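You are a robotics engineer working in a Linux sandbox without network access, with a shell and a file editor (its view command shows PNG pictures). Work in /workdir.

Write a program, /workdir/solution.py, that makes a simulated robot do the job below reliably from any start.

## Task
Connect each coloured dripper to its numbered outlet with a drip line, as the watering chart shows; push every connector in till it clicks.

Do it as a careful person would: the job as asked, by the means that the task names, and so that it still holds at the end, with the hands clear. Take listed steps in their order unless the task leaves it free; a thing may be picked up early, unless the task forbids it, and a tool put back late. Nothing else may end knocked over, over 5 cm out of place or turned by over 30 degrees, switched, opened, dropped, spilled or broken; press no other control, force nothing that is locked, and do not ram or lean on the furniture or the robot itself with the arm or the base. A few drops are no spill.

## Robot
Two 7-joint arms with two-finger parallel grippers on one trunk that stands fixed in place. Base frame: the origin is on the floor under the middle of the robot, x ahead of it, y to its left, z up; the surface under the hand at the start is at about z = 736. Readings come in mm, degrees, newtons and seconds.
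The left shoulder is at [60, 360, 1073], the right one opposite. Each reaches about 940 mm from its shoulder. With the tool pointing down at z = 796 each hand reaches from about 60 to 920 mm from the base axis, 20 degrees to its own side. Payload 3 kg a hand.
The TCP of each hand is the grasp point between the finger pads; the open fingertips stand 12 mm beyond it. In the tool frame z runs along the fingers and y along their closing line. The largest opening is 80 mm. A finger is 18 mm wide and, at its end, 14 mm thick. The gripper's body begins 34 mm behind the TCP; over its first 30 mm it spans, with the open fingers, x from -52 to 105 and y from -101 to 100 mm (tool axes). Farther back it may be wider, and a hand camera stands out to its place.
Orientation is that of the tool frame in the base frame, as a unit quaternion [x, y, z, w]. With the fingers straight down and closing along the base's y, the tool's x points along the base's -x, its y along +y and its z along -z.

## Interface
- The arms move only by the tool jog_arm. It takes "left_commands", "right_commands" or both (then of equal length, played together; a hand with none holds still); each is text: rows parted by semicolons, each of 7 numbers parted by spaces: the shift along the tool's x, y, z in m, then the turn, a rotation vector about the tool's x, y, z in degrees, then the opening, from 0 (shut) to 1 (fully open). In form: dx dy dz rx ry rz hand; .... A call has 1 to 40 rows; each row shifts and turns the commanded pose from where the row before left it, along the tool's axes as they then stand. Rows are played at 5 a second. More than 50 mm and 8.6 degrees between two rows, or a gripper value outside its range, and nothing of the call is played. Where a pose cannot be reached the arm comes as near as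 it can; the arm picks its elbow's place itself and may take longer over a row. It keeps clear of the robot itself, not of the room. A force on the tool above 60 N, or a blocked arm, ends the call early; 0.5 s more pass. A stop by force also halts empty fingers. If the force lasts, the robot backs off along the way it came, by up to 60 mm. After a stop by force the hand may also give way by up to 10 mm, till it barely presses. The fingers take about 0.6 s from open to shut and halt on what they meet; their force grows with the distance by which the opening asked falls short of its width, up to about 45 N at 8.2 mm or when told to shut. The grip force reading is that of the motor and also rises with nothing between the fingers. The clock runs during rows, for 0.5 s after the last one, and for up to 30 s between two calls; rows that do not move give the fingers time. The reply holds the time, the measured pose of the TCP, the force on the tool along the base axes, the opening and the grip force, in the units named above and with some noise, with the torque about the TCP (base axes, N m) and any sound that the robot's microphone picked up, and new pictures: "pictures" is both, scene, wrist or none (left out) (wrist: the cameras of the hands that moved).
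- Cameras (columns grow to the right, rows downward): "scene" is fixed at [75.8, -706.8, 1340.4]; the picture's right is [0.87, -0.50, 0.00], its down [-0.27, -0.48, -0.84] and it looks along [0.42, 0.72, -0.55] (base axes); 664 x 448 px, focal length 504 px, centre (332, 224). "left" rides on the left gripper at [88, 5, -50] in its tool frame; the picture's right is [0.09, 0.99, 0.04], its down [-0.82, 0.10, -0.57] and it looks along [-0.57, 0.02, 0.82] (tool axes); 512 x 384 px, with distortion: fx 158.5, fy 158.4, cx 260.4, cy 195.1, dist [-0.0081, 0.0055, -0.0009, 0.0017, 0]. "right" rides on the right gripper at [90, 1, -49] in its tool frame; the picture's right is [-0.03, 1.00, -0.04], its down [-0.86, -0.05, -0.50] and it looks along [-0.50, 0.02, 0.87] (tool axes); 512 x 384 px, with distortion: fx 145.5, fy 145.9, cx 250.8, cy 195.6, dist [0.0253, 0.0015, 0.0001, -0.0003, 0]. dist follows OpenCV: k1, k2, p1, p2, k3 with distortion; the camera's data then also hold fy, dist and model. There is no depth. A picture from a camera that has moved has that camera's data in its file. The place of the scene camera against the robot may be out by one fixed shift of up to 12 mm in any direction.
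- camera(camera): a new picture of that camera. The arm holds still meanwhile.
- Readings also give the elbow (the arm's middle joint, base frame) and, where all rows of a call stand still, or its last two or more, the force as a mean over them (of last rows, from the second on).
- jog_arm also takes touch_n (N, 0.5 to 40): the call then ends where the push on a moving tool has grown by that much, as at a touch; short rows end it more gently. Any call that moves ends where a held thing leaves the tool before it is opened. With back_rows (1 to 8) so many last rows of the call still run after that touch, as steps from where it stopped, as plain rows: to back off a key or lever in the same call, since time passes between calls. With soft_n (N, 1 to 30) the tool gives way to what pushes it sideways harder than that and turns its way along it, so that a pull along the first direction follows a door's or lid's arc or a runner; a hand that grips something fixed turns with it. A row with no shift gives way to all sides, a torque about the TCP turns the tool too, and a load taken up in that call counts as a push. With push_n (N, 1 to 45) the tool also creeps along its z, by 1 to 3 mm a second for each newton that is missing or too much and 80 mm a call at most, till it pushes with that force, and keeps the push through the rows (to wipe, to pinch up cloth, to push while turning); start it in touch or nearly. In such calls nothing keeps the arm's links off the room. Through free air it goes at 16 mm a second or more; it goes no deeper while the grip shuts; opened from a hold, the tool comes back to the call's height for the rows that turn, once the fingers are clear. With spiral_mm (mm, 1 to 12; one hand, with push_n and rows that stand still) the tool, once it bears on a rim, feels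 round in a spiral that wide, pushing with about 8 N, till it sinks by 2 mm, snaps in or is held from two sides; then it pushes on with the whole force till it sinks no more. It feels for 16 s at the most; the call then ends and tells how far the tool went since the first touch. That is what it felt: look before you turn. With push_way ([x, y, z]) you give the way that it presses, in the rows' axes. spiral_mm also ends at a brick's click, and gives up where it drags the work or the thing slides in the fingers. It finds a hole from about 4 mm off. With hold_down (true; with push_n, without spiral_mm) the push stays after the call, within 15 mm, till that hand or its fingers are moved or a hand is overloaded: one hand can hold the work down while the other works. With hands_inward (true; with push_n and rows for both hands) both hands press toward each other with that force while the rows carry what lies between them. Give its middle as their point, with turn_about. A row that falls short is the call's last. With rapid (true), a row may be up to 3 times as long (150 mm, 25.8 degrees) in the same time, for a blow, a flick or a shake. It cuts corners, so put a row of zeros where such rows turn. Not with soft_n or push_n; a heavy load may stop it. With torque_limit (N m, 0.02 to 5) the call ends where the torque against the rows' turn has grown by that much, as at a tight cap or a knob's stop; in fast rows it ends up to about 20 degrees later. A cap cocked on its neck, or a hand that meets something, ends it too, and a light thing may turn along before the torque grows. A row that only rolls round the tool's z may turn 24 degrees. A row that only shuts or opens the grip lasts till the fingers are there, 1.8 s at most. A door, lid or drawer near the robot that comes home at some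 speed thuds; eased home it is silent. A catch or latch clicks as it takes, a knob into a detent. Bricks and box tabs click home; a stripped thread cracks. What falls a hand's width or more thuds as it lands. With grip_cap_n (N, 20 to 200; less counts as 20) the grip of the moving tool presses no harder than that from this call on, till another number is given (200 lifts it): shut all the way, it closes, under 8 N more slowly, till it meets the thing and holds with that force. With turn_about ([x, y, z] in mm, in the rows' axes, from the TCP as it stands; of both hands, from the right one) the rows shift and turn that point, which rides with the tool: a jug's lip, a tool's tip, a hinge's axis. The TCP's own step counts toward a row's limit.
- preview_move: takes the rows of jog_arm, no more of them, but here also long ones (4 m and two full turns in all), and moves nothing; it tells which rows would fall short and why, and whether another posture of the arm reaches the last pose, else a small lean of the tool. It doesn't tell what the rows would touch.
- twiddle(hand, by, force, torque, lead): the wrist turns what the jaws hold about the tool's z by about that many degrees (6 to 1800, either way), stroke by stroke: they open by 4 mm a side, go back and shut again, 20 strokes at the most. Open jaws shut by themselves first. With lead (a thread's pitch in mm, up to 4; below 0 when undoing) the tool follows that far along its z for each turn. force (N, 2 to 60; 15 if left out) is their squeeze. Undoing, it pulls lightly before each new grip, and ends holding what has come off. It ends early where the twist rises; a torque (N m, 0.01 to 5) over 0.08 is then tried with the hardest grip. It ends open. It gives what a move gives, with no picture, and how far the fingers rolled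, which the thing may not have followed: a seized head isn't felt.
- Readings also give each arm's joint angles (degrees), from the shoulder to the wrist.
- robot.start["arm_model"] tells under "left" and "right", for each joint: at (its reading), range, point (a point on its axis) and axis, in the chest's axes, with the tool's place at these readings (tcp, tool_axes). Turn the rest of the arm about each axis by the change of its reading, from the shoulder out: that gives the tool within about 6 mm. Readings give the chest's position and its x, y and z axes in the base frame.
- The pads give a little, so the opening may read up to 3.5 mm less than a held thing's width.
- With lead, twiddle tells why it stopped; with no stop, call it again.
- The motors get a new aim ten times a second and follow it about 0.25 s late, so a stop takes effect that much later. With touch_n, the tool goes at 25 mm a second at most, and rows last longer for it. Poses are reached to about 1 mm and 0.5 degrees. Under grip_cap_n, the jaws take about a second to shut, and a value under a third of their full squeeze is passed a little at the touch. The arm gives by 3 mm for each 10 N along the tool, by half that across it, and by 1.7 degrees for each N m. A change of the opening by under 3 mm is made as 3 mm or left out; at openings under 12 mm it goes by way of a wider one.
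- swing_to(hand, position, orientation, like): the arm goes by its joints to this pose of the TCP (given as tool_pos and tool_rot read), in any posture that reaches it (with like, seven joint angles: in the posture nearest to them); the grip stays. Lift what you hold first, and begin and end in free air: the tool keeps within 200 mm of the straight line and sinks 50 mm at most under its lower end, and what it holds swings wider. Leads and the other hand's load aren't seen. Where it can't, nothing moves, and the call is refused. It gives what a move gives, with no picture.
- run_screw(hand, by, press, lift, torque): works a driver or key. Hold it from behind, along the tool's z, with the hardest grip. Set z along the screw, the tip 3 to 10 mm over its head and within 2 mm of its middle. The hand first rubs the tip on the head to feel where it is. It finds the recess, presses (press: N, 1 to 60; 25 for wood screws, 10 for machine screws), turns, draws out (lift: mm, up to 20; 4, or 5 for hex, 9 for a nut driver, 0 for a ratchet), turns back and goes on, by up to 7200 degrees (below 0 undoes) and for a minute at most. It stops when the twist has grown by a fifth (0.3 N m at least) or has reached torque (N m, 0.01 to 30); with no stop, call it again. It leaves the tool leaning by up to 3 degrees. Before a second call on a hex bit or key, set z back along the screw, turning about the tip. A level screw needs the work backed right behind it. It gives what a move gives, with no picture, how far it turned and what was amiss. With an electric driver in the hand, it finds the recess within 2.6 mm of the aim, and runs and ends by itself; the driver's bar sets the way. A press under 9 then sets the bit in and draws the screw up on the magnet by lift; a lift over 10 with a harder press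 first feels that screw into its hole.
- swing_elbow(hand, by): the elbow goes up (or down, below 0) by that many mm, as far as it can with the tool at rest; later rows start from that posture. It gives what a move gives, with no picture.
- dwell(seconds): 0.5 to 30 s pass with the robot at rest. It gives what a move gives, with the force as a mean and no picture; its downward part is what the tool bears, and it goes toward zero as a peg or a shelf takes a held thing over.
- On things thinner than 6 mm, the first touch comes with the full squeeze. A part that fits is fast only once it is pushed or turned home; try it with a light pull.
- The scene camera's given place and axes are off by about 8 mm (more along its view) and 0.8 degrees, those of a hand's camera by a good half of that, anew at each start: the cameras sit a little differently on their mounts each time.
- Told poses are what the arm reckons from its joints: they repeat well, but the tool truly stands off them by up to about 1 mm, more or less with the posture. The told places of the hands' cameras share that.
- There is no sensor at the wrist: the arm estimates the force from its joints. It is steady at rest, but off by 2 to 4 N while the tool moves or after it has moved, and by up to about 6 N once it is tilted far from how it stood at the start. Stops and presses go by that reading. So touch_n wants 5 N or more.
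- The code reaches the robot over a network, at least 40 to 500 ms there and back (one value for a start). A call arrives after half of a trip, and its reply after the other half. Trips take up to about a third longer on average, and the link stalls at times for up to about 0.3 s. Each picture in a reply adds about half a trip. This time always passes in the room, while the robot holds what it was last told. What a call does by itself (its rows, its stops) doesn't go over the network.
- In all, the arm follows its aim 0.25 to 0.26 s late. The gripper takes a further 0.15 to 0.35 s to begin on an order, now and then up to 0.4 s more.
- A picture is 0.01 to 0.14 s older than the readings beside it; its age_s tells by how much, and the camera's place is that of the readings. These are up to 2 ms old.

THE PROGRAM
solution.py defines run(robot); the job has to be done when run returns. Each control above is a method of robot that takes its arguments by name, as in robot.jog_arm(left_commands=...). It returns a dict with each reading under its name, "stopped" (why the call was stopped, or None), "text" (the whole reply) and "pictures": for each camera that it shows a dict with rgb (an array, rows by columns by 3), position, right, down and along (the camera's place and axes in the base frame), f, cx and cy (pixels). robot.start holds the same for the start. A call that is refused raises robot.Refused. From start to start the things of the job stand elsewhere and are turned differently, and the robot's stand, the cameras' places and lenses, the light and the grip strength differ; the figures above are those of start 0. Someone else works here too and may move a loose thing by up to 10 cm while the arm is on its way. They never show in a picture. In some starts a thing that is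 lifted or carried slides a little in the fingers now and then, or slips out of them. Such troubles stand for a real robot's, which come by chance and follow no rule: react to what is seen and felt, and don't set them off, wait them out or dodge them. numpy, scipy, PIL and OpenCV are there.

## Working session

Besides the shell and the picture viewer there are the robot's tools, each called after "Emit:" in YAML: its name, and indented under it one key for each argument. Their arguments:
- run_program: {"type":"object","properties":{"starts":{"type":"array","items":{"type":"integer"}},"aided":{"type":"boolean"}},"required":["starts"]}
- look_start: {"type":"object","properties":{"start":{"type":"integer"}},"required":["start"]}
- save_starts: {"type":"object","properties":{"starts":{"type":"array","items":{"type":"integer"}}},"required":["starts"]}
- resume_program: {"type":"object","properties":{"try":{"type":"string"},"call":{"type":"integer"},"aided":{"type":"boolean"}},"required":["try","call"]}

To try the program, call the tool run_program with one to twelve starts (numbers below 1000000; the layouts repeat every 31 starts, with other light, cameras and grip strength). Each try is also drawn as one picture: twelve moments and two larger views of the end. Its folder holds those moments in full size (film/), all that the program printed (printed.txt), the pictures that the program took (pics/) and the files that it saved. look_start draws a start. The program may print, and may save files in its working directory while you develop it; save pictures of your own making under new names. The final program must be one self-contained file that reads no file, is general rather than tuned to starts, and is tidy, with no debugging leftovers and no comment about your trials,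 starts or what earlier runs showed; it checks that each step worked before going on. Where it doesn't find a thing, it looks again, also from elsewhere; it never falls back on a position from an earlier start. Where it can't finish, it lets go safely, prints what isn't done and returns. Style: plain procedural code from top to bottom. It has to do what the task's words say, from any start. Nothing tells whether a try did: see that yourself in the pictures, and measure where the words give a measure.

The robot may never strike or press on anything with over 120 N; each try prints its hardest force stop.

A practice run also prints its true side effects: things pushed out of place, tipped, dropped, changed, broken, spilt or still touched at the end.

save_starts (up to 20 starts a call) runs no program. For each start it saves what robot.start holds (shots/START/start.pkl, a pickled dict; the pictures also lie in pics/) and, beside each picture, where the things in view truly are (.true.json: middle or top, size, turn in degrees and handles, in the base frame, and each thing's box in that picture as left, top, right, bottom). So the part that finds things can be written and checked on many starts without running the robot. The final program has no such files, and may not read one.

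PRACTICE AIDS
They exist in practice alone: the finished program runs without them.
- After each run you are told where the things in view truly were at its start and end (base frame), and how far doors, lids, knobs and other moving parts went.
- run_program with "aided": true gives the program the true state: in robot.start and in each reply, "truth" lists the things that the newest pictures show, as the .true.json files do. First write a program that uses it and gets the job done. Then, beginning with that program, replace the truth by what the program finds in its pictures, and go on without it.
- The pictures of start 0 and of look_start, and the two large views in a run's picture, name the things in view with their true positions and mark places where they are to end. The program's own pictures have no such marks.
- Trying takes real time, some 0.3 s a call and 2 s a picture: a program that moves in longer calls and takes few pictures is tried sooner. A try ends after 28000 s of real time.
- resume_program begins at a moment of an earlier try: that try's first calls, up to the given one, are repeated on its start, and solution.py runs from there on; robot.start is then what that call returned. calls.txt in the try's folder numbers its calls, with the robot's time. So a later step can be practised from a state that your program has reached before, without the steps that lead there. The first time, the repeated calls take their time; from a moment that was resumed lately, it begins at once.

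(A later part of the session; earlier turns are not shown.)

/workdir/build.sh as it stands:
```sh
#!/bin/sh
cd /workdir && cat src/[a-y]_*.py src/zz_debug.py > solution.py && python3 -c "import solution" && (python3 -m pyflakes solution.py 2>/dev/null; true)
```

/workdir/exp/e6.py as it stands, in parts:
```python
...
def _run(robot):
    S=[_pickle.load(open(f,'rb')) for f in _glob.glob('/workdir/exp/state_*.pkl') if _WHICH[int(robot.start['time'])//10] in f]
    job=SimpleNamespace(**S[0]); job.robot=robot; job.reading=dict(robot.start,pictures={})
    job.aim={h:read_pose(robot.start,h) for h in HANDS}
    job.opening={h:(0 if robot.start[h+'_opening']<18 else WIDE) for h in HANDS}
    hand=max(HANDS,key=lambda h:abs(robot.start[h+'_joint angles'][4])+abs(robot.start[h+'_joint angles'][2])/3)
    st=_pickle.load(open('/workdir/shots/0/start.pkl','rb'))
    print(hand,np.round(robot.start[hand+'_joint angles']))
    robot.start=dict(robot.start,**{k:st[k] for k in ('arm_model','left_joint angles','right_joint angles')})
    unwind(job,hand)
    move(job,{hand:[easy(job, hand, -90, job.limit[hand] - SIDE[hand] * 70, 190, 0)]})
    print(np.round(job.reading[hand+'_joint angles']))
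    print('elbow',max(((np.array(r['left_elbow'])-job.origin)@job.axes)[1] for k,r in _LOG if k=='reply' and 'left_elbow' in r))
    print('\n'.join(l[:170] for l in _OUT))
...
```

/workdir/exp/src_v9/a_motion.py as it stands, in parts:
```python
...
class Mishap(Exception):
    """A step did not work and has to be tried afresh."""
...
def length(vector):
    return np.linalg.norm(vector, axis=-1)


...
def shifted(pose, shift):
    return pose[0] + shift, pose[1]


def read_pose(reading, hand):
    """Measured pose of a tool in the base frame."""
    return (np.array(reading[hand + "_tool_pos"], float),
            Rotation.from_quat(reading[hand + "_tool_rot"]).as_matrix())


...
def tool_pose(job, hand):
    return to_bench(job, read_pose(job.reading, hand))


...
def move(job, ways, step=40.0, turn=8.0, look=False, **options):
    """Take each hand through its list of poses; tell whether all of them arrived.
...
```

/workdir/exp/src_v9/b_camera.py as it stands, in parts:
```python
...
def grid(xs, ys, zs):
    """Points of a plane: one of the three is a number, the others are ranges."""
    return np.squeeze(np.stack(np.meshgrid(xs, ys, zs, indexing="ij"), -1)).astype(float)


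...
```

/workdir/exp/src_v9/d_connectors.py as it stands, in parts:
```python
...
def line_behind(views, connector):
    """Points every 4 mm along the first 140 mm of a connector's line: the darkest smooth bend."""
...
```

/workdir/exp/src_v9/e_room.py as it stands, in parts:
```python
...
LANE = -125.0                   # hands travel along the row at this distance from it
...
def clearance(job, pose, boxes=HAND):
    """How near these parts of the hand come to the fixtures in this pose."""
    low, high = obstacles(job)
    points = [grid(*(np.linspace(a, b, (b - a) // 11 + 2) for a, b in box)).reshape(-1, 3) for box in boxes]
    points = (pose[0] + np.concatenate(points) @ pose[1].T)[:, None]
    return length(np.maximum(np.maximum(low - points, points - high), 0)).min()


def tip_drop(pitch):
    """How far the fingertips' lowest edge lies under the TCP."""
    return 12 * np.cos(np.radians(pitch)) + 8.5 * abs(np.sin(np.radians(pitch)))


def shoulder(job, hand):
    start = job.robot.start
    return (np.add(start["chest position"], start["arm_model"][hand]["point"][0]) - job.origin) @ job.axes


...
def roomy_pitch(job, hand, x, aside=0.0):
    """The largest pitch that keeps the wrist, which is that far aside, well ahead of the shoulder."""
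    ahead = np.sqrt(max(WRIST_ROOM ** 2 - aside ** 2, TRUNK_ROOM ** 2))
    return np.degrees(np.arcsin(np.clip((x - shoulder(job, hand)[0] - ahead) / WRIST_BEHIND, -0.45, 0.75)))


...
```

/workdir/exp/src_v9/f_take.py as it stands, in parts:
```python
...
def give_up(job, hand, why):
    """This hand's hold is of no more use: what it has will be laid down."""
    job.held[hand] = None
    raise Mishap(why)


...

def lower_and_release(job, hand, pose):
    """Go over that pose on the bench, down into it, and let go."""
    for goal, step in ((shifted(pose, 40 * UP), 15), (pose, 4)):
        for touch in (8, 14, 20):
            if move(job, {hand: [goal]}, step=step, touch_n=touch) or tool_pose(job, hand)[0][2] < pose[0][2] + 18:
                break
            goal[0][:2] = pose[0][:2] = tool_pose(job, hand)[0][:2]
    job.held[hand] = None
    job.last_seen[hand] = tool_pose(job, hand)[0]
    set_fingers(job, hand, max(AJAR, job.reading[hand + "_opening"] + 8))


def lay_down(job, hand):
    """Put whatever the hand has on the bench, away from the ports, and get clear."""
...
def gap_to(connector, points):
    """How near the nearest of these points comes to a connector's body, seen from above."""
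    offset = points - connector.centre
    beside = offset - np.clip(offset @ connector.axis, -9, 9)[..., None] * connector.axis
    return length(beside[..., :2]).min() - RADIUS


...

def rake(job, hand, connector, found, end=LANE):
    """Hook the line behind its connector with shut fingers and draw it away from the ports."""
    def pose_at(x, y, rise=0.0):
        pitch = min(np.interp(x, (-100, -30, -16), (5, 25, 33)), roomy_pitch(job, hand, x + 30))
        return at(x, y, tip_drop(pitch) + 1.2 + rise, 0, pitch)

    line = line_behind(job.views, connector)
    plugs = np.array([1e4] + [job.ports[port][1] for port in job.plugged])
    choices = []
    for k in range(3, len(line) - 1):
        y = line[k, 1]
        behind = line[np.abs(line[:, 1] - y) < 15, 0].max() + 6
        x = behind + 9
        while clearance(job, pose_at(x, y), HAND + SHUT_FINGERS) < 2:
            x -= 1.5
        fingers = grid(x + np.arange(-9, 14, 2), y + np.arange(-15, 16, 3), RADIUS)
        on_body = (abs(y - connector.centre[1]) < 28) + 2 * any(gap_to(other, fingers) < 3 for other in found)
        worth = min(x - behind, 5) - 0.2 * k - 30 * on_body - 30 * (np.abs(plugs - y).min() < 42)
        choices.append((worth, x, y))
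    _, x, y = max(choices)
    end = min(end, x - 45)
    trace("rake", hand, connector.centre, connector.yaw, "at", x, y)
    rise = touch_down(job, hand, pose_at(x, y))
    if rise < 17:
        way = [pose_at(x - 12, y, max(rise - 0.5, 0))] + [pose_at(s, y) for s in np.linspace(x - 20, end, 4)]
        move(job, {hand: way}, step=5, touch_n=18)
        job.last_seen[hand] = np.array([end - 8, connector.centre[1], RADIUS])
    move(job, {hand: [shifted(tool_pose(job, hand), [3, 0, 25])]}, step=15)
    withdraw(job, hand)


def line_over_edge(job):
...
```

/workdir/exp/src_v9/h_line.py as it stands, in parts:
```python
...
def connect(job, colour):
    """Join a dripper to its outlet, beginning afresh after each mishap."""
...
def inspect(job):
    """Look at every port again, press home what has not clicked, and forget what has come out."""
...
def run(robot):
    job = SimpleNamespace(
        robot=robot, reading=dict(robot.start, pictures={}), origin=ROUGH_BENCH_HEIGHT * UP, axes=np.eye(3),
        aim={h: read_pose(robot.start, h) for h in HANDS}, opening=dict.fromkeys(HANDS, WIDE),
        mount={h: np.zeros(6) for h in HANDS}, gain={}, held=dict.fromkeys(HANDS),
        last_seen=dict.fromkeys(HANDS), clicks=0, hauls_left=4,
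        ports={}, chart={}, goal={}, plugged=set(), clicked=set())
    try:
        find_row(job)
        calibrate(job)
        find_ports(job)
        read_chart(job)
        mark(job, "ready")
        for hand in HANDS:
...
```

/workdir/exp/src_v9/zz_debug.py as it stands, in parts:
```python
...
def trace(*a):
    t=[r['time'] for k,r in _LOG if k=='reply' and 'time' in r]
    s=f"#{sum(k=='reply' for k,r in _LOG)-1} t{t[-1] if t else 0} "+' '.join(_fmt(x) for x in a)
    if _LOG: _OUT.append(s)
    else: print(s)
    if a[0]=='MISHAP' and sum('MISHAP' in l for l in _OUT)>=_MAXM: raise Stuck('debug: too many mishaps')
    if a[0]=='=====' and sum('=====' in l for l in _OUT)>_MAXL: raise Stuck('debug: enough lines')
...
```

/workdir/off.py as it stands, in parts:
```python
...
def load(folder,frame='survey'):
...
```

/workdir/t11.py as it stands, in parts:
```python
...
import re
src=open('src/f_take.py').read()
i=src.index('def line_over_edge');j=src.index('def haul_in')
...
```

```bash
cd /workdir && cat solution.py && awk '{d=$2-p; if ($1>216 && $1<495) printf "%s:%.1f%s ", $1,d,($4=="jog_arm"?"":substr($4,1,1) substr($4,7,1))} {p=$2}' runs/043_start406/calls.txt
```

```text
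def run(robot):
    print([l for l in robot.start["text"].split("\n") if "stop" in l or "heard" in l or "tool_pos" in l or "opening" in l])
217:4.6st 218:1.2 219:1.2 220:1.2 221:4.5 222:0.1c 223:1.6 224:1.6 225:9.8 226:1.8 227:2.2 228:1.6 229:1.4 230:1.2 231:1.1se 232:4.0 233:1.3se 234:2.7 235:4.7st 236:2.8 237:1.7 238:1.4 239:1.5 240:1.4 241:1.5 242:3.9 243:1.3 244:4.6 245:2.5 246:1.4 247:2.5 248:1.4 249:2.6 250:3.4 251:0.9se 252:8.4 253:1.6se 254:9.6 255:1.3se 256:9.2 257:1.1se 258:7.7 259:0.9se 260:5.6 261:1.2se 262:6.4 263:1.5se 264:6.4 265:1.0se 266:1.2 267:1.2 268:1.0 269:1.4 270:1.9 271:1.8 272:2.0 273:1.0 274:1.2 275:1.0 276:3.3 277:1.2 278:1.3 279:1.0 280:1.2 281:4.0 282:2.3 283:1.4 284:2.6 285:1.2 286:2.6 287:7.3 288:2.0 289:2.8 290:1.2 291:1.6 292:3.3 293:0.9se 294:1.6 295:2.0 296:1.5 297:1.6 298:0.8 299:1.3 300:1.8 301:1.2 302:1.2 303:3.7 304:1.3 305:0.8 306:2.6 307:1.4 308:2.6 309:1.4 310:2.6 311:2.6 312:1.5se 313:2.0 314:4.3 315:1.2 316:2.3 317:1.9 318:3.3 319:2.0 320:1.9 321:1.2 322:0.1c 323:1.7 324:1.5 325:7.1 326:0.9 327:1.6 328:1.0 329:1.0 330:2.0 331:0.8 332:1.3 333:1.5 334:1.2 335:1.2 336:0.8 337:4.5st 338:1.2 339:1.2 340:1.2 341:1.8 342:0.9 343:2.6 344:1.2 345:1.5 346:1.4 347:1.0 348:3.3 349:1.0 350:3.4 351:1.0 352:3.5 353:0.8 354:3.5 355:2.3 356:1.2 357:1.1 358:1.0 359:1.2 360:0.8 361:1.3 362:0.8 363:1.2 364:0.9se 365:1.2 366:1.0 367:0.8se 368:5.2 369:0.1c 370:1.7 371:1.5 372:7.8 373:1.4 374:2.2 375:1.6 376:1.4 377:1.2 378:0.9se 379:3.6 380:1.3se 381:2.9 382:4.7st 383:2.8 384:1.7 385:1.5 386:1.6 387:1.4 388:1.5 389:4.0 390:2.4 391:3.6 392:3.5 393:1.2 394:1.5 395:1.5 396:0.8se 397:1.6 398:1.5 399:1.4 400:1.5 401:1.5 402:3.8 403:1.2 404:6.9 405:2.3 406:1.4 407:2.6 408:1.4 409:2.5 410:4.0 411:2.8 412:1.2 413:1.8 414:3.0 415:1.8se 416:2.1 417:1.4 418:1.5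 419:1.4 420:1.4 421:3.5 422:1.2 423:4.7 424:2.5 425:1.4 426:2.6 427:1.3 428:2.6 429:4.0 430:0.9se 431:8.5 432:1.2se 433:8.2 434:1.5se 435:7.8 436:1.1se 437:12.0 438:0.8se 439:5.6 440:1.4se 441:6.4 442:1.4se 443:6.4 444:1.6se 445:1.2 446:1.9 447:1.6 448:1.4 449:1.6 450:1.6 451:1.2 452:0.8 453:1.2 454:0.8 455:2.2 456:1.1 457:1.6 458:1.0 459:1.2 460:4.0 461:2.1 462:1.4 463:2.6 464:1.6 465:2.5 466:5.9 467:2.0 468:3.0 469:1.2 470:1.6 471:3.1 472:0.9se 473:1.6 474:1.5 475:1.8 476:1.2 477:6.0 478:2.6 479:1.4 480:2.5 481:1.6 482:2.6 483:2.4 484:1.4se 485:2.0 486:4.3 487:1.2 488:1.5 489:3.3 490:3.9 491:0.1c 492:1.7 493:1.5 494:5.2 
```

Emit:
resume_program:
  try: "043_start406"
  call: 326

```text
start 406: the program ran to its end; ended at 681 s after 0 calls; force stops 0; side effects: drip line1 a is still touched; drip line1 b is still touched; picture: runs/048_start406/film.png
truly, at the start (base frame, mm): drip line middle [263.0, 58.0, 741.0]; line connector middle [283.0, 323.0, 746.0], turned -17.0 degrees; line connector middle [281.0, -210.0, 746.0], turned -176.0 degrees; drip line middle [370.0, -65.0, 741.0]; line connector middle [287.0, 173.0, 746.0], turned 39.0 degrees; line connector middle [330.0, -322.0, 746.0], turned 164.0 degrees; drip line middle [450.0, 182.0, 742.0]; line connector middle [392.0, 436.0, 746.0], turned -132.0 degrees; line connector middle [488.0, -84.0, 746.0], turned -1.0 degrees; drip line middle [439.0, -26.0, 742.0]; line connector middle [446.0, 244.0, 747.0], turned -44.0 degrees; line connector middle [433.0, -297.0, 746.0], turned 178.0 degrees; drip line middle [423.0, 72.0, 741.0]; line connector middle [426.0, 342.0, 747.0], turned -43.0 degrees; line connector middle [423.0, -199.0, 746.0], turned 179.0 degrees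; potted aster middle [614.0, -320.0, 826.0], turned -42.0 degrees
truly, at the end (base frame, mm): drip line middle [379.0, 178.0, 754.0]; line connector middle [489.0, 352.0, 778.0], turned -88.0 degrees; line connector middle [497.0, 7.0, 778.0], turned -85.0 degrees; drip line middle [372.0, 55.0, 773.0]; line connector middle [420.0, -177.0, 811.0], turned -39.0 degrees; drip line middle [435.0, 180.0, 742.0]; line connector middle [391.0, 435.0, 746.0], turned -132.0 degrees; line connector middle [436.0, -89.0, 746.0], turned -4.0 degrees; drip line middle [433.0, -27.0, 742.0]; line connector middle [446.0, 243.0, 747.0], turned -161.0 degrees; line connector middle [436.0, -297.0, 746.0], turned 1.0 degrees; drip line middle [421.0, 71.0, 741.0]; line connector middle [426.0, 342.0, 747.0], turned -59.0 degrees; line connector middle [423.0, -199.0, 746.0], turned 179.0 degrees; potted aster middle [594.0, 254.0, 826.0], turned -155.0 degrees; potted aster middle [600.0, 145.0, 835.0], turned -47.0 degrees
['left_tool_pos: [482.3, 251.8, 788.6]', 'left_opening: 14.8', 'right_tool_pos: [418.4, -175.5, 819.9]', 'right_opening: 14.6']
```

```bash
cd /workdir && cp solution.py exp/stub.py && python3 final.py && cmp solution.py exp/final_v3.py && echo restored
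```

```text
1686 lines; long: [] []
restored
```

```bash
cd /workdir && cp exp/stub.py solution.py
```

```text
(no output)
```

Emit:
resume_program:
  try: "043_start406"
  call: 391

```text
start 406: the program ran to its end; ended at 799 s after 0 calls; force stops 1, the hardest at 68 N; side effects: drip line3 is still touched; picture: runs/049_start406/film.png
truly, at the start (base frame, mm): drip line middle [263.0, 58.0, 741.0]; line connector middle [283.0, 323.0, 746.0], turned -17.0 degrees; line connector middle [281.0, -210.0, 746.0], turned -176.0 degrees; drip line middle [370.0, -65.0, 741.0]; line connector middle [287.0, 173.0, 746.0], turned 39.0 degrees; line connector middle [330.0, -322.0, 746.0], turned 164.0 degrees; drip line middle [450.0, 182.0, 742.0]; line connector middle [392.0, 436.0, 746.0], turned -132.0 degrees; line connector middle [488.0, -84.0, 746.0], turned -1.0 degrees; drip line middle [439.0, -26.0, 742.0]; line connector middle [446.0, 244.0, 747.0], turned -44.0 degrees; line connector middle [433.0, -297.0, 746.0], turned 178.0 degrees; drip line middle [423.0, 72.0, 741.0]; line connector middle [426.0, 342.0, 747.0], turned -43.0 degrees; line connector middle [423.0, -199.0, 746.0], turned 179.0 degrees; potted aster middle [614.0, -320.0, 826.0], turned -42.0 degrees
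truly, at the end (base frame, mm): drip line middle [379.0, 178.0, 753.0]; line connector middle [489.0, 352.0, 778.0], turned -87.0 degrees; line connector middle [497.0, 7.0, 778.0], turned -90.0 degrees; drip line middle [377.0, 86.0, 755.0]; line connector middle [492.0, 252.0, 778.0], turned -89.0 degrees; line connector middle [499.0, -73.0, 778.0], turned -41.0 degrees; drip line middle [435.0, 180.0, 742.0]; line connector middle [436.0, -89.0, 746.0], turned -4.0 degrees; drip line middle [432.0, -27.0, 742.0]; line connector middle [446.0, 243.0, 747.0], turned -159.0 degrees; line connector middle [436.0, -297.0, 746.0], turned 2.0 degrees; drip line middle [421.0, 71.0, 741.0]; line connector middle [426.0, 342.0, 747.0], turned -59.0 degrees; line connector middle [423.0, -199.0, 746.0], turned 179.0 degrees; potted aster middle [622.0, -208.0, 840.0], turned -131.0 degrees; potted aster middle [600.0, 363.0, 825.0], turned -64.0 degrees
['left_tool_pos: [408.8, 355.6, 929.9]', 'left_opening: 80.1', 'right_tool_pos: [438.4, -159.6, 756.3]', 'right_opening: 0.0', 'stops so far: 1, the hardest at 68 N', "stopped in row 15 (right hand): the force on the tool changed by as much as was asked; the commanded pose now lies on the row's line, as far along as the tool got"]
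```

```bash
cd /workdir && python3 final.py && cmp solution.py exp/final_v3.py && echo restored
```

```text
1686 lines; long: [] []
restored
```

```bash
cd /workdir && cp exp/stub.py solution.py
```

```text
(no output)
```

Emit:
resume_program:
  try: "043_start406"
  call: 354

```text
start 406: the program ran to its end; ended at 728 s after 0 calls; force stops 1, the hardest at 68 N; side effects: drip line1 a is still touched; drip line1 b is still touched; picture: runs/050_start406/film.png
truly, at the start (base frame, mm): drip line middle [263.0, 58.0, 741.0]; line connector middle [283.0, 323.0, 746.0], turned -17.0 degrees; line connector middle [281.0, -210.0, 746.0], turned -176.0 degrees; drip line middle [370.0, -65.0, 741.0]; line connector middle [287.0, 173.0, 746.0], turned 39.0 degrees; line connector middle [330.0, -322.0, 746.0], turned 164.0 degrees; drip line middle [450.0, 182.0, 742.0]; line connector middle [392.0, 436.0, 746.0], turned -132.0 degrees; line connector middle [488.0, -84.0, 746.0], turned -1.0 degrees; drip line middle [439.0, -26.0, 742.0]; line connector middle [446.0, 244.0, 747.0], turned -44.0 degrees; line connector middle [433.0, -297.0, 746.0], turned 178.0 degrees; drip line middle [423.0, 72.0, 741.0]; line connector middle [426.0, 342.0, 747.0], turned -43.0 degrees; line connector middle [423.0, -199.0, 746.0], turned 179.0 degrees; potted aster middle [614.0, -320.0, 826.0], turned -42.0 degrees
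truly, at the end (base frame, mm): drip line middle [379.0, 178.0, 753.0]; line connector middle [489.0, 352.0, 778.0], turned -88.0 degrees; line connector middle [497.0, 7.0, 778.0], turned -87.0 degrees; drip line middle [374.0, 55.0, 772.0]; line connector middle [492.0, 252.0, 778.0], turned -91.0 degrees; line connector middle [420.0, -177.0, 812.0], turned -39.0 degrees; drip line middle [435.0, 180.0, 742.0]; line connector middle [391.0, 435.0, 746.0], turned -132.0 degrees; line connector middle [436.0, -89.0, 746.0], turned -4.0 degrees; drip line middle [433.0, -27.0, 742.0]; line connector middle [446.0, 243.0, 747.0], turned -161.0 degrees; line connector middle [436.0, -297.0, 746.0], turned 1.0 degrees; drip line middle [421.0, 71.0, 741.0]; line connector middle [426.0, 342.0, 747.0], turned -59.0 degrees; line connector middle [423.0, -199.0, 746.0], turned 179.0 degrees; potted aster middle [594.0, 254.0, 826.0], turned -155.0 degrees
['left_tool_pos: [469.1, 252.1, 777.2]', 'left_opening: 8.1', 'right_tool_pos: [417.8, -175.4, 820.4]', 'right_opening: 14.6', 'stops so far: 1, the hardest at 68 N']
```

```bash
cd /workdir && python3 final.py && cmp solution.py exp/final_v3.py && echo restored
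```

```text
1686 lines; long: [] []
restored
```

```bash
cd /workdir && cp exp/stub.py solution.py
```

```text
(no output)
```

Emit:
resume_program:
  try: "043_start406"
  call: 347

```text
start 406: the program ran to its end; ended at 712 s after 0 calls; force stops 0; side effects: drip line1 a is still touched; drip line1 b is still touched; drip line1 is still touched; picture: runs/051_start406/film.png
truly, at the start (base frame, mm): drip line middle [263.0, 58.0, 741.0]; line connector middle [283.0, 323.0, 746.0], turned -17.0 degrees; line connector middle [281.0, -210.0, 746.0], turned -176.0 degrees; drip line middle [370.0, -65.0, 741.0]; line connector middle [287.0, 173.0, 746.0], turned 39.0 degrees; line connector middle [330.0, -322.0, 746.0], turned 164.0 degrees; drip line middle [450.0, 182.0, 742.0]; line connector middle [392.0, 436.0, 746.0], turned -132.0 degrees; line connector middle [488.0, -84.0, 746.0], turned -1.0 degrees; drip line middle [439.0, -26.0, 742.0]; line connector middle [446.0, 244.0, 747.0], turned -44.0 degrees; line connector middle [433.0, -297.0, 746.0], turned 178.0 degrees; drip line middle [423.0, 72.0, 741.0]; line connector middle [426.0, 342.0, 747.0], turned -43.0 degrees; line connector middle [423.0, -199.0, 746.0], turned 179.0 degrees; potted aster middle [614.0, -320.0, 826.0], turned -42.0 degrees
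truly, at the end (base frame, mm): drip line middle [379.0, 178.0, 753.0]; line connector middle [489.0, 352.0, 778.0], turned -88.0 degrees; line connector middle [497.0, 7.0, 778.0], turned -87.0 degrees; drip line middle [372.0, 54.0, 773.0]; line connector middle [487.0, 252.0, 780.0], turned -97.0 degrees; line connector middle [420.0, -177.0, 811.0], turned -39.0 degrees; drip line middle [435.0, 180.0, 742.0]; line connector middle [391.0, 435.0, 746.0], turned -132.0 degrees; line connector middle [436.0, -89.0, 746.0], turned -4.0 degrees; drip line middle [433.0, -27.0, 742.0]; line connector middle [446.0, 243.0, 747.0], turned -161.0 degrees; line connector middle [436.0, -297.0, 746.0], turned 1.0 degrees; drip line middle [421.0, 71.0, 741.0]; line connector middle [426.0, 342.0, 747.0], turned -59.0 degrees; line connector middle [423.0, -199.0, 746.0], turned 179.0 degrees; potted aster middle [594.0, 254.0, 826.0], turned -155.0 degrees
['left_tool_pos: [464.9, 250.9, 778.9]', 'left_opening: 8.1', 'right_tool_pos: [418.4, -175.5, 819.9]', 'right_opening: 14.6']
```

```bash
cd /workdir && python3 final.py && cmp solution.py exp/final_v3.py && echo restored
```

```text
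1686 lines; long: [] []
restored
```

```bash
cd /workdir && python3 - <<'E'
p='src/f_take.py'; s=open(p).read()
a=s.index('def rake('); b=s.index('    end = min(end, x - 45)')
new='''def rake(job, hand, connector, found, end=LANE):
    """Hook the line behind its connector with shut fingers and draw it away from the ports.

    Where the line cannot be got at, or has been raked at in vain, the connector itself is hooked.
    """
    def pose_at(x, y, rise=0.0):
        pitch = min(np.interp(x, (-100, -30, -16), (5, 25, 33)), roomy_pitch(job, hand, x + 30))
        return at(x, y, tip_drop(pitch) + 1.2 + rise, 0, pitch)

    flank = connector.centre + np.arange(16, -13, -4)[:, None] * connector.axis + RADIUS * AHEAD
    line = np.r_[flank, line_behind(job.views, connector)]
    plugs = np.array([1e4] + [job.ports[port][1] for port in job.plugged])
    choices = []
    for k, y in enumerate(line[:-1, 1]):
        behind = line[np.abs(line[:, 1] - y) < 15, 0].max() + 6
        x = behind + 9
        while x > behind - 40 and clearance(job, pose_at(x, y), HAND + SHUT_FINGERS) < 2:
            x -= 1.5
        fingers = grid(x + np.arange(-9, 14, 2), y + np.arange(-15, 16, 3), RADIUS)
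        on_body = (abs(y - connector.centre[1]) < 32) + 2 * any(gap_to(other, fingers) < 3 for other in found)
        in_vain = sum(length(spot - (x, y)) < 14 for spot in job.raked_at)
        on_plugged = np.interp(np.abs(plugs - y).min(), (20, 32, 44), (60, 20, 0))
        hold = np.interp(x - behind, (-40, -3, 5), (-150, -3, 5))
        if x > behind - 40:
            choices.append((hold - 0.2 * k - 30 * (on_body + in_vain) - on_plugged, x, y))
    if not choices:
        raise Mishap("there is no room to rake a line free")
    _, x, y = max(choices)
    trace("  choices", [np.array(c).round() for c in choices[::3]])
    job.raked_at.append(np.array([x, y]))
'''
open(p,'w').write(s[:a]+new+s[b:])
p='src/h_line.py'; s=open(p).read()
s=s.replace('clicks=0, hauls_left=4,','clicks=0, hauls_left=4, raked_at=[],'); open(p,'w').write(s)
import pickle
for d in ('044_start407','044_start406'):
    L=pickle.load(open(f'runs/{d}/log.pkl','rb'))
    m=[r[1] for k,r in L if k=='mark'][4]; st=[r for k,r in L if k=='reply'][0]
    print(m['plugged'])
    pickle.dump((m,{k:st[k] for k in ('arm_model','left_joint angles','right_joint angles')}),open(f'exp/green_{d[-3:]}.pkl','wb'))
E
cat > exp/green.py <<'E'

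def _run(robot):
    m,st=_pickle.load(open('/workdir/exp/green_%d.pkl'%(406 if abs(robot.start['time']-1235)<8 else 407),'rb'))
    job=SimpleNamespace(**m); job.robot=robot; job.reading=dict(robot.start,pictures={}); job.raked_at=[]
    job.aim={h:read_pose(robot.start,h) for h in HANDS}
    robot.start=dict(robot.start,**st)
    connect(job,'green'); inspect(job)
    print(robot.start['time'],len(job.clicked),len(job.plugged))
E
sed -n '497,498p' runs/043_start407/calls.txt; sed -n '546,547p' runs/044_start406/calls.txt; ./build.sh && cat exp/green.py >> solution.py
```

```text
set()
set()
497 1277.0 s jog_arm
498 1279.6 s jog_arm
546 1234.7 s jog_arm
547 1236.4 s jog_arm
```

Emit:
resume_program:
  try: "043_start407"
  call: 497

```text
start 407: the program ran to its end; ended at 1826 s after 226 calls; force stops 0; side effects: none; picture: runs/052_start407/film.png
truly, at the start (base frame, mm): drip line middle [297.0, 129.0, 747.0]; line connector middle [257.0, 390.0, 751.0], turned -175.0 degrees; line connector middle [430.0, -87.0, 752.0], turned 40.0 degrees; drip line middle [313.0, 17.0, 746.0]; line connector middle [307.0, 287.0, 751.0], turned -1.0 degrees; line connector middle [298.0, -252.0, 751.0], turned 179.0 degrees; drip line middle [470.0, 159.0, 746.0]; line connector middle [410.0, 414.0, 751.0], turned 33.0 degrees; line connector middle [481.0, -107.0, 751.0], turned -162.0 degrees; drip line middle [446.0, -42.0, 746.0]; line connector middle [448.0, 228.0, 751.0], turned 0.0 degrees; line connector middle [438.0, -313.0, 751.0], turned 178.0 degrees; drip line middle [380.0, -2.0, 747.0]; line connector middle [380.0, 251.0, 751.0], turned -39.0 degrees; line connector middle [498.0, -235.0, 752.0], turned -127.0 degrees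; potted aster middle [596.0, 392.0, 830.0], turned -102.0 degrees
truly, at the end (base frame, mm): drip line middle [380.0, 97.0, 761.0]; line connector middle [484.0, 274.0, 783.0], turned -85.0 degrees; line connector middle [512.0, -50.0, 783.0], turned -85.0 degrees; drip line middle [376.0, 186.0, 758.0]; line connector middle [475.0, 374.0, 783.0], turned -84.0 degrees; line connector middle [502.0, 30.0, 783.0], turned -89.0 degrees; drip line middle [431.0, 145.0, 746.0]; line connector middle [424.0, 410.0, 751.0], turned 17.0 degrees; line connector middle [411.0, -120.0, 752.0], turned -173.0 degrees; drip line middle [428.0, -64.0, 771.0]; line connector middle [491.0, 174.0, 783.0], turned -81.0 degrees; line connector middle [404.0, -326.0, 752.0], turned -143.0 degrees; drip line middle [395.0, -11.0, 753.0]; line connector middle [520.0, -191.0, 783.0], turned -95.0 degrees; line connector middle [471.0, 198.0, 751.0], turned -85.0 degrees; potted aster middle [596.0, 392.0, 830.0], turned -102.0 degrees
green: a hand could not bring its connector where it should go
green: a hand could not bring its connector where it should go
green: a hand could not bring its connector where it should go
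green: a hand could not bring its connector where it should go
green: a hand could not bring its connector where it should go
green: there is no room for the fingers
green: a hand could not bring its connector where it should go
green: a hand could not bring its connector where it should go
1277.0 0 0
```

Emit:
resume_program:
  try: "044_start406"
  call: 546

```text
start 406: the program ran to its end; ended at 1865 s after 286 calls; force stops 2, the hardest at 112 N; side effects: none; picture: runs/053_start406/film.png
truly, at the start (base frame, mm): drip line middle [263.0, 58.0, 741.0]; line connector middle [283.0, 323.0, 746.0], turned -17.0 degrees; line connector middle [281.0, -210.0, 746.0], turned -176.0 degrees; drip line middle [370.0, -65.0, 741.0]; line connector middle [287.0, 173.0, 746.0], turned 39.0 degrees; line connector middle [330.0, -322.0, 746.0], turned 164.0 degrees; drip line middle [450.0, 182.0, 742.0]; line connector middle [392.0, 436.0, 746.0], turned -132.0 degrees; line connector middle [488.0, -84.0, 746.0], turned -1.0 degrees; drip line middle [439.0, -26.0, 742.0]; line connector middle [446.0, 244.0, 747.0], turned -44.0 degrees; line connector middle [433.0, -297.0, 746.0], turned 178.0 degrees; drip line middle [423.0, 72.0, 741.0]; line connector middle [426.0, 342.0, 747.0], turned -43.0 degrees; line connector middle [423.0, -199.0, 746.0], turned 179.0 degrees; potted aster middle [614.0, -320.0, 826.0], turned -42.0 degrees
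truly, at the end (base frame, mm): drip line middle [436.0, 112.0, 756.0]; line connector middle [413.0, -142.0, 746.0], turned -133.0 degrees; drip line middle [378.0, 190.0, 765.0]; line connector middle [494.0, 152.0, 778.0], turned -90.0 degrees; line connector middle [393.0, 16.0, 749.0], turned -152.0 degrees; drip line middle [408.0, 166.0, 742.0]; line connector middle [372.0, 417.0, 746.0], turned -17.0 degrees; line connector middle [341.0, -79.0, 752.0], turned 155.0 degrees; drip line middle [325.0, 153.0, 763.0]; line connector middle [491.0, 252.0, 778.0], turned -90.0 degrees; line connector middle [381.0, -30.0, 754.0], turned -118.0 degrees; drip line middle [356.0, -150.0, 741.0]; line connector middle [489.0, -218.0, 748.0], turned 59.0 degrees; line connector middle [371.0, -221.0, 747.0], turned -51.0 degrees; potted aster middle [600.0, 363.0, 825.0], turned -64.0 degrees; baby pumpkin middle [402.0, -765.0, 757.0], turned -89.0 degrees
green: a hand could not bring its connector where it should go
green: a hand could not bring its connector where it should go
green: a hand could not bring its connector where it should go
green: a hand could not bring its connector where it should go
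green: a hand could not bring its connector where it should go
green: a hand could not bring its connector where it should go
green: a hand could not bring its connector where it should go
green: a hand could not bring its connector where it should go
1234.7 0 0
```

```bash
cd /workdir && cp exp/final_v3.py solution.py; for d in runs/052_* runs/053_*; do echo $d; grep -E "survey|rake |choices|down|grasp|MISHAP|nudge" $d/trace.txt | grep -v "\.\. " | cut -c1-330 | head -24; done
```

```text
runs/052_start407
#5 t1286.9 survey right ([-48 -94   7 -77  89] [-12 -40  39  -1  83] [-12  40  39   4  69] [-11 -80  40   2  81] [-12  82  38  19  81] [ -12 -185   39    0   81])
#8 t1296.9 grasp right [-9.3 39.5 38.  -0.9 -4.6 90.6] crowded 1 grip (0 19) 
#11 t1304.4   down [ 0.3  0.2 -0.1] [ 0.7  0.2 -1.1] [ 54.  32. -12. 125. -14.  13.  53.]
#15 t1310.5 MISHAP green a hand could not bring its connector where it should go
#32 t1344.2 survey right ([-48 -95   7 -77  89] [-11  82  39   7  82] [-12 -40  39  -1  83] [-15  41  40  -1  83] [-11 -80  39   2  82] [ -12 -185   39    0   81])
#35 t1354.3 grasp right [-10.8  80.7  38.8  -3.   -6.9  91.1] crowded 1 grip (0 19) 
#38 t1362.2   down [-0.1 -0.5  0.5] [ 1.6 -0.3 -0.2] [ 68.  37. -21. 118.   9.  19.  41.]
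#42 t1368.3 MISHAP green a hand could not bring its connector where it should go
#59 t1402.7 survey right ([-19 108   8 -28  81] [-48 -94   8 -77  89] [-15  41  41  -2  83] [-11 -80  39   1  77] [ -12 -186   39    0   81])
#62 t1413.3 grasp right [ -10.2 -185.2   39.    -0.3   -7.9   90.7] crowded 0 grip (0 19) 
#65 t1420.5   down [-0.3 -0.1 -0.7] [ 0.7 -0.4 -0.4] [ 47.  25. -19. 142.  40.   5. -13.]
#69 t1426.5 MISHAP green a hand could not bring its connector where it should go
#86 t1459.6 survey right ([-19 108   8 -28  81] [-48 -94   8 -77  89] [-12 -40  40   0  82] [-15  40  40   1  82] [-11 -80  40   1  80] [ -13 -184   40   -3   82])
#89 t1469.3 grasp right [-10.6 -40.2  38.6  -1.5  -7.3  91. ] crowded 1 grip (0 19) 
#92 t1477.4   down [-0.2  0.3  0.7] [-0.2 -0.9 -1.2] [ 69.  32. -28. 132.  32.  13.  12.]
#96 t1483.5 MISHAP green a hand could not bring its connector where it should go
#116 t1532.0 survey right ([-20 108   8 -28  81] [-48 -94   8 -78  89] [-12 -40  39  -1  82] [-15  40  40   1  82] [-11 -80  40   1  81] [ -13 -185   39   -3   82])
#119 t1542.0 grasp right [-10.1 -80.4  38.3  -0.5  -5.1  91.1] crowded 1 grip (0 19) 
#122 t1550.9   down [-0.3  0.4  0.1] [ 2.2  0.5 -0.3] [ 42.  26. -12. 138. -15.   4.  43.]
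#126 t1557.0 MISHAP green a hand could not bring its connector where it should go
#143 t1591.3 survey right ([-20 108   8 -29  81] [-50 -95   8 -81  88] [-15  41  40   2  82] [-12 -40  40  -2  83] [ -13 -185   39   -2   82])
#143 t1591.3   choices ([ -25.  -25. -111.] [-26. -25. -99.] [-26. -27. -87.] [-87. -39. -65.] [-57. -39. -53.] [-58. -38. -41.] [-59. -37. -29.] [-59. -37. -17.] [  0. -35.  -5.] [ -0. -34.   7.] [-61. -33.  19.] [-62. -31.  30.] [-62. -30.  42.] [-63. -28.  54.])
#143 t1591.3 rake right [-50.2 -95.    8. ] -81.40 at -36.17 -13.32
#146 t1605.2   down [ 0.1  0.4 -0.2] [ 0.6 -0.7  0.5]
runs/053_start406
#5 t1242.3 survey right ([ -89  -54    7 -106   84] [-11  81  38  14  84] [-11 -40  39   0  82] [-12  40  39   2  83] [ -11  -80   39 -179   84] [ -12 -185   39    0   82])
#8 t1249.9 grasp right [-10.9  79.7  38.3   1.6  -5.2  86.9] crowded 1 grip (0 19) 
#11 t1256.5   down [-0.1  0.   0. ] [ 2.7 -3.3 -0.5] [ 46.  33.  -4. 122. -26.  16.  65.]
#15 t1261.3 MISHAP green a hand could not bring its connector where it should go
#32 t1289.2 survey right ([ -89  -54    7 -105   84] [-24 137   7  -9  88] [-11 -40  39   1  82] [-12  40  38   2  84] [ -11  -80   38 -178   83] [ -12 -185   39    0   82])
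#35 t1297.4 grasp right [-23.7 136.8   6.8 -11.3  -2.2  91.3] crowded 0 grip (0 19) 
#38 t1304.5   down [-0.1 -0.  -0.3] [ 1.  -2.7 -1.7] [ 68.  43. -19. 113.  -8.  18.  73.]
#50 t1339.7 MISHAP green a hand could not bring its connector where it should go
#64 t1385.0 survey right ([-140 -192   10 -112   88] [ -89  -53    7 -105   84] [-12 -40  39   1  84] [-11  40  38   0  82] [ -11  -80   39 -178   86] [ -13 -185   38   -2   82])
#67 t1392.7 grasp right [-10.3  40.   37.9  -1.   -4.9  87.6] crowded 1 grip (0 19) 
#70 t1398.8   down [ 0.1 -0.5 -0.2] [ 2.3 -3.2 -0.6] [ 57.  31. -15. 129.  -9.  10.  53.]
#74 t1403.5 MISHAP green a hand could not bring its connector where it should go
#91 t1432.3 survey right ([-24  42   7  -8  90] [-140 -192   11 -112   88] [ -88  -54    7 -105   84] [-11 -40  39   1  82] [ -11  -80   39 -178   84] [ -13 -185   39   -1   82])
#94 t1439.5 grasp right [-10.2 -40.   38.1  -0.6  -5.7  89.8] crowded 1 grip (0 19) 
#97 t1446.7   down [ 0.8 -0.2  0.3] [ 2.5 -2.2 -0.8] [ 59.  28. -21. 138.  13.   5.  27.]
#101 t1451.3 MISHAP green a hand could not bring its connector where it should go
#118 t1479.0 survey right ([-24  42   8  -9  90] [-28 -38   8  -6  89] [-140 -192   10 -112   88] [ -89  -54    7 -105   84] [ -13 -185   38   -2   82] [ -12  -80   39 -177   86])
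#121 t1487.2 grasp right [ -11.1 -184.9   38.3   -1.5   -8.5   90.7] crowded 1 grip (0 19) 
#124 t1493.3   down [0.7 0.2 0.1] [ 3.3 -2.7  0.4] [ 36.  22. -13. 148.  17.   1.   8.]
#128 t1497.8 MISHAP green a hand could not bring its connector where it should go
#145 t1524.7 survey right ([-24  42   8  -9  90] [-28 -38   8  -6  89] [-110 -141    7 -105   90] [ -18 -180   18   -8   89] [ -89  -53    7 -105   84] [-11 -80  39  -1  83])
#148 t1532.3 grasp right [-11.1 -80.   38.4  -0.5  -6.1  87.5] crowded 1 grip (0 19) 
#151 t1538.8   down [ 0.8 -0.1 -0.1] [ 1.8 -2.4  0.1] [ 60.  28. -23. 140.  31.   5.   9.]
#155 t1543.5 MISHAP green a hand could not bring its connector where it should go
```

```bash
cd /workdir && grep -nE "passed its limit|blocked|leant" runs/053_start406/trace.txt | cut -c1-220; for n in $(grep -E "passed its limit" runs/053_start406/trace.txt | sed 's/^#\([0-9]*\).*/\1/'); do python3 - $n <<'E'
import sys,pickle,numpy as np
from scipy.spatial.transform import Rotation as R
np.set_printoptions(precision=0,suppress=True,linewidth=250)
m=pickle.load(open('exp/green_406.pkl','rb'))[0];O,A=m['origin'],m['axes']
log=[r for k,r in pickle.load(open('runs/053_start406/log.pkl','rb')) if k=='reply']
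n=int(sys.argv[1])
for k in range(n-6,n+2):
    r=log[k]
    if 'right_tool_pos' not in r: continue
    h='left' if 'left_commands' in r['call'][1] else 'right'
    e=R.from_matrix(A.T@R.from_quat(r[h+'_tool_rot']).as_matrix()@np.diag([-1,1,-1])).as_euler('ZXY',degrees=True)
    print(k,r['time'],[w for w in r['who'] if w not in('move','play')][-2:],h,(r[h+'_tool_pos']-O)@A,e[[0,2,1]]*[1,-1,1],np.array(r[h+'_wrist_force'])@A,r[h+'_opening'],np.array(r[h+'_joint angles']),(r['stopped'] or '')[:250])
E
done; python3 - <<'E'
import pickle
for d in ('044_start407','044_start406'):
    L=pickle.load(open(f'/workdir/runs/{d}/log.pkl','rb'))
    m=[r[1] for k,r in L if k=='mark' and r[0]=='line'][3]; st=[r for k,r in L if k=='reply'][0]
    print(m['plugged'])
    pickle.dump((m,{k:st[k] for k in ('arm_model','left_joint angles','right_joint angles')}),open(f'/workdir/exp/green_{d[-3:]}.pkl','wb'))
E
```

```text
18:#21 t1269.8    .. (lay_down lower_and_release) (stopped in row 6 (right hand): the force on the tool passed its limit at 60 N (the readings are from)
160:#277 t1842.2    .. (lay_down lower_and_release) (stopped in row 10 (right hand): the force on the tool passed its limit at 112 N (the readings are fr)
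15 1261.3 ['grasp', 'carry'] right [-15.  79.  49.] [ 2. 13. -0.] [ 3. -2. -2.] 14.6 [ 46.  33.  -3. 122. -26.  16.  64.] stopped in row 2 (right hand): the force on the tool changed by as much as was asked; the commanded pose now lies on the row's line, as far along as the tool got
16 1262.3 ['lay_down', 'lower_and_release'] right [-16.  80.  49.] [ 1. 14.  0.] [-1. -3. -1.] 14.6 [ 46.  33.  -4. 122. -26.  16.  65.] stopped in row 1 (right hand): the force on the tool changed by as much as was asked; the commanded pose now lies on the row's line, as far along as the tool got
17 1264.0 ['lay_down', 'lower_and_release'] right [-21.  84.  49.] [-20.   9.   2.] [-4. -3. -1.] 17.9 [ 47.  33.  -3. 120. -15.  22.  78.] stopped in row 5 (right hand): the force on the tool changed by as much as was asked; the commanded pose now lies on the row's line, as far along as the tool got
18 1265.6 ['lay_down', 'lower_and_release'] right [-29.  90.  50.] [-41.   7.   2.] [-7. -2.  1.] 18.7 [ 51.  33.  -6. 119.  -8.  26.  93.] stopped in row 5 (right hand): the force on the tool changed by as much as was asked; the commanded pose now lies on the row's line, as far along as the tool got
19 1266.7 ['lay_down', 'lower_and_release'] right [-30.  92.  50.] [-43.   6.   2.] [-1. -1.  1.] 17.7 [ 51.  33.  -5. 118.  -7.  26.  94.] stopped in row 3 (right hand): the force on the tool changed by as much as was asked; the commanded pose now lies on the row's line, as far along as the tool got
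20 1268.2 ['lay_down', 'lower_and_release'] right [-30.  99.  49.] [-52.   4.   3.] [-2.  4.  1.] 16.1 [ 51.  34.  -5. 118.  -3.  26. 100.] stopped in row 4 (right hand): the force on the tool changed by as much as was asked; the commanded pose now lies on the row's line, as far along as the tool got
21 1269.8 ['lay_down', 'lower_and_release'] right [-29. 102.  39.] [-64.   2.   1.] [ 1. -2. -0.] 15.9 [ 52.  36.  -6. 116.   3.  28. 107.] stopped in row 6 (right hand): the force on the tool passed its limit at 60 N (the readings are from after the stop); the commanded pose is now the measured one
22 1271.2 ['lower_and_release', 'set_fingers'] right [-29. 102.  39.] [-64.   2.   1.] [ 0. -3. -1.] 23.9 [ 52.  36.  -6. 116.   3.  28. 107.] 
271 1824.8 ['lift_clear', 'carry'] right [-89. -93. 198.] [-12.  21.   3.] [ 4.  8. -4.] 14.8 [-96.  16. 126. 155. -59.  29.  92.] stopped in row 9 (right hand): the force on the tool changed by as much as was asked; the commanded pose now lies on the row's line, as far along as the tool got
272 1827.3 ['lift_clear', 'carry'] right [-78. -86. 233.] [-5. 27.  2.] [ 5. 13. -9.] 14.8 [-98.  22. 129. 154. -68.  32.  91.] stopped in row 4 (right hand): the force on the tool changed by as much as was asked; the commanded pose now lies on the row's line, as far along as the tool got
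273 1829.1 ['lift_clear', 'carry'] right [-74. -82. 248.] [-1. 30.  2.] [  5.  17. -10.] 14.8 [-98.  24. 130. 154. -72.  33.  90.] stopped in row 2 (right hand): the force on the tool changed by as much as was asked; the commanded pose now lies on the row's line, as far along as the tool got
274 1832.4 ['lay_down', 'lower_and_release'] right [ -92. -105.  199.] [-21.  22.   6.] [ 5. 17. -8.] 14.8 [-98.  19. 127. 157. -65.  30. 105.] stopped in row 5 (right hand): the force on the tool changed by as much as was asked; the commanded pose now lies on the row's line, as far along as the tool got
275 1838.7 ['lay_down', 'lower_and_release'] right [ -93. -112.   62.] [-74.   0.  -1.] [ 2. -2. -1.] 14.8 [-109.  -18.  146.  150.   32.   19.   80.] 
276 1839.7 ['lay_down', 'lower_and_release'] right [ -94. -116.   63.] [-75.   0.  -1.] [ 2. -2. -1.] 14.8 [-109.  -18.  146.  150.   32.   19.   80.] 
277 1842.2 ['lay_down', 'lower_and_release'] right [ -95. -114.   36.] [-75.   1.   1.] [ 2. -3. -5.] 14.8 [-106.  -25.  147.  148.   51.   16.   68.] stopped in row 10 (right hand): the force on the tool passed its limit at 112 N (the readings are from after the stop); the commanded pose is now the measured one
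278 1844.3 ['lower_and_release', 'set_fingers'] right [ -98. -113.   37.] [-75.   1.   1.] [ 1. -3. -0.] 23.7 [-105.  -24.  147.  148.   51.   15.   68.] 
{1, 2, 4, 5, 'blue', 'white', 'yellow', 'red'}
{1, 2, 4, 5, 'white', 'yellow', 'blue', 'red'}
```

```bash
cd /workdir && sed -n '/^def lower_and_release/,/^def lay_down/p' src/e_room.py && python3 - <<'E'
import glob
for p in glob.glob('src/[a-y]_*.py'):
    s=open(p).read()
    if 'def lower_and_release' not in s: continue
    a=s.index('def lower_and_release'); b=s.index('    job.held[hand] = None',a)
    s=s[:a]+'''def lower_and_release(job, hand, pose):
    """Go over that pose on the bench, down into it, and let go.

    A hand that is held back goes down where it is, but keeps its body clear of the fixtures.
    """
    for rise, step in ((40, 15), (0, 4)):
        for touch in (8, 14, 20):
            arrived = move(job, {hand: [shifted(pose, rise * UP)]}, step=step, touch_n=touch)
            x, y, z = tool_pose(job, hand)[0]
            if arrived or z < pose[0][2] + 18:
                break
            pose = np.array([min(x, LANE), y, pose[0][2]]), pose[1]
'''+s[b:]
    open(p,'w').write(s); print('patched',p)
E
./build.sh && cat exp/green.py >> solution.py
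```

```text
patched src/f_take.py
```

Emit:
resume_program:
  try: "043_start407"
  call: 497

```text
start 407: the program ran to its end; ended at 1738 s after 177 calls; force stops 0; side effects: none; picture: runs/054_start407/film.png
truly, at the start (base frame, mm): drip line middle [297.0, 129.0, 747.0]; line connector middle [257.0, 390.0, 751.0], turned -175.0 degrees; line connector middle [430.0, -87.0, 752.0], turned 40.0 degrees; drip line middle [313.0, 17.0, 746.0]; line connector middle [307.0, 287.0, 751.0], turned -1.0 degrees; line connector middle [298.0, -252.0, 751.0], turned 179.0 degrees; drip line middle [470.0, 159.0, 746.0]; line connector middle [410.0, 414.0, 751.0], turned 33.0 degrees; line connector middle [481.0, -107.0, 751.0], turned -162.0 degrees; drip line middle [446.0, -42.0, 746.0]; line connector middle [448.0, 228.0, 751.0], turned 0.0 degrees; line connector middle [438.0, -313.0, 751.0], turned 178.0 degrees; drip line middle [380.0, -2.0, 747.0]; line connector middle [380.0, 251.0, 751.0], turned -39.0 degrees; line connector middle [498.0, -235.0, 752.0], turned -127.0 degrees; potted aster middle [596.0, 392.0, 830.0], turned -102.0 degrees
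truly, at the end (base frame, mm): drip line middle [383.0, 91.0, 762.0]; line connector middle [484.0, 274.0, 783.0], turned -85.0 degrees; line connector middle [511.0, -49.0, 783.0], turned -85.0 degrees; drip line middle [379.0, 183.0, 759.0]; line connector middle [475.0, 374.0, 783.0], turned -84.0 degrees; line connector middle [505.0, 30.0, 783.0], turned -90.0 degrees; drip line middle [396.0, -166.0, 762.0]; line connector middle [533.0, -293.0, 784.0], turned 112.0 degrees; line connector middle [508.0, -10.0, 783.0], turned -83.0 degrees; drip line middle [376.0, 30.0, 759.0]; line connector middle [493.0, 175.0, 783.0], turned -84.0 degrees; line connector middle [516.0, -89.0, 783.0], turned 107.0 degrees; drip line middle [386.0, -79.0, 760.0]; line connector middle [525.0, -194.0, 783.0], turned -82.0 degrees; line connector middle [501.0, 70.0, 783.0], turned -88.0 degrees; potted aster middle [596.0, 392.0, 830.0], turned -102.0 degrees
1277.0 10 10
```

Emit:
resume_program:
  try: "044_start406"
  call: 546

```text
start 406: the program ran to its end; ended at 1555 s after 147 calls; force stops 0; side effects: none; picture: runs/055_start406/film.png
truly, at the start (base frame, mm): drip line middle [263.0, 58.0, 741.0]; line connector middle [283.0, 323.0, 746.0], turned -17.0 degrees; line connector middle [281.0, -210.0, 746.0], turned -176.0 degrees; drip line middle [370.0, -65.0, 741.0]; line connector middle [287.0, 173.0, 746.0], turned 39.0 degrees; line connector middle [330.0, -322.0, 746.0], turned 164.0 degrees; drip line middle [450.0, 182.0, 742.0]; line connector middle [392.0, 436.0, 746.0], turned -132.0 degrees; line connector middle [488.0, -84.0, 746.0], turned -1.0 degrees; drip line middle [439.0, -26.0, 742.0]; line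 connector middle [446.0, 244.0, 747.0], turned -44.0 degrees; line connector middle [433.0, -297.0, 746.0], turned 178.0 degrees; drip line middle [423.0, 72.0, 741.0]; line connector middle [426.0, 342.0, 747.0], turned -43.0 degrees; line connector middle [423.0, -199.0, 746.0], turned 179.0 degrees; potted aster middle [614.0, -320.0, 826.0], turned -42.0 degrees
truly, at the end (base frame, mm): drip line middle [379.0, 177.0, 753.0]; line connector middle [497.0, 7.0, 778.0], turned -93.0 degrees; drip line middle [369.0, 22.0, 754.0]; line connector middle [494.0, 152.0, 778.0], turned -87.0 degrees; line connector middle [500.0, -113.0, 778.0], turned 104.0 degrees; drip line middle [377.0, -175.0, 757.0]; line connector middle [505.0, -318.0, 779.0], turned 123.0 degrees; line connector middle [498.0, -33.0, 778.0], turned 93.0 degrees; drip line middle [378.0, 82.0, 752.0]; line connector middle [491.0, 252.0, 778.0], turned -86.0 degrees; line connector middle [498.0, -73.0, 778.0], turned 132.0 degrees; drip line middle [372.0, -95.0, 754.0]; line connector middle [503.0, -218.0, 778.0], turned 91.0 degrees; line connector middle [496.0, 47.0, 778.0], turned 94.0 degrees; potted aster middle [600.0, 363.0, 825.0], turned -64.0 degrees; baby pumpkin middle [402.0, -765.0, 757.0], turned -89.0 degrees
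1234.7 10 10
```

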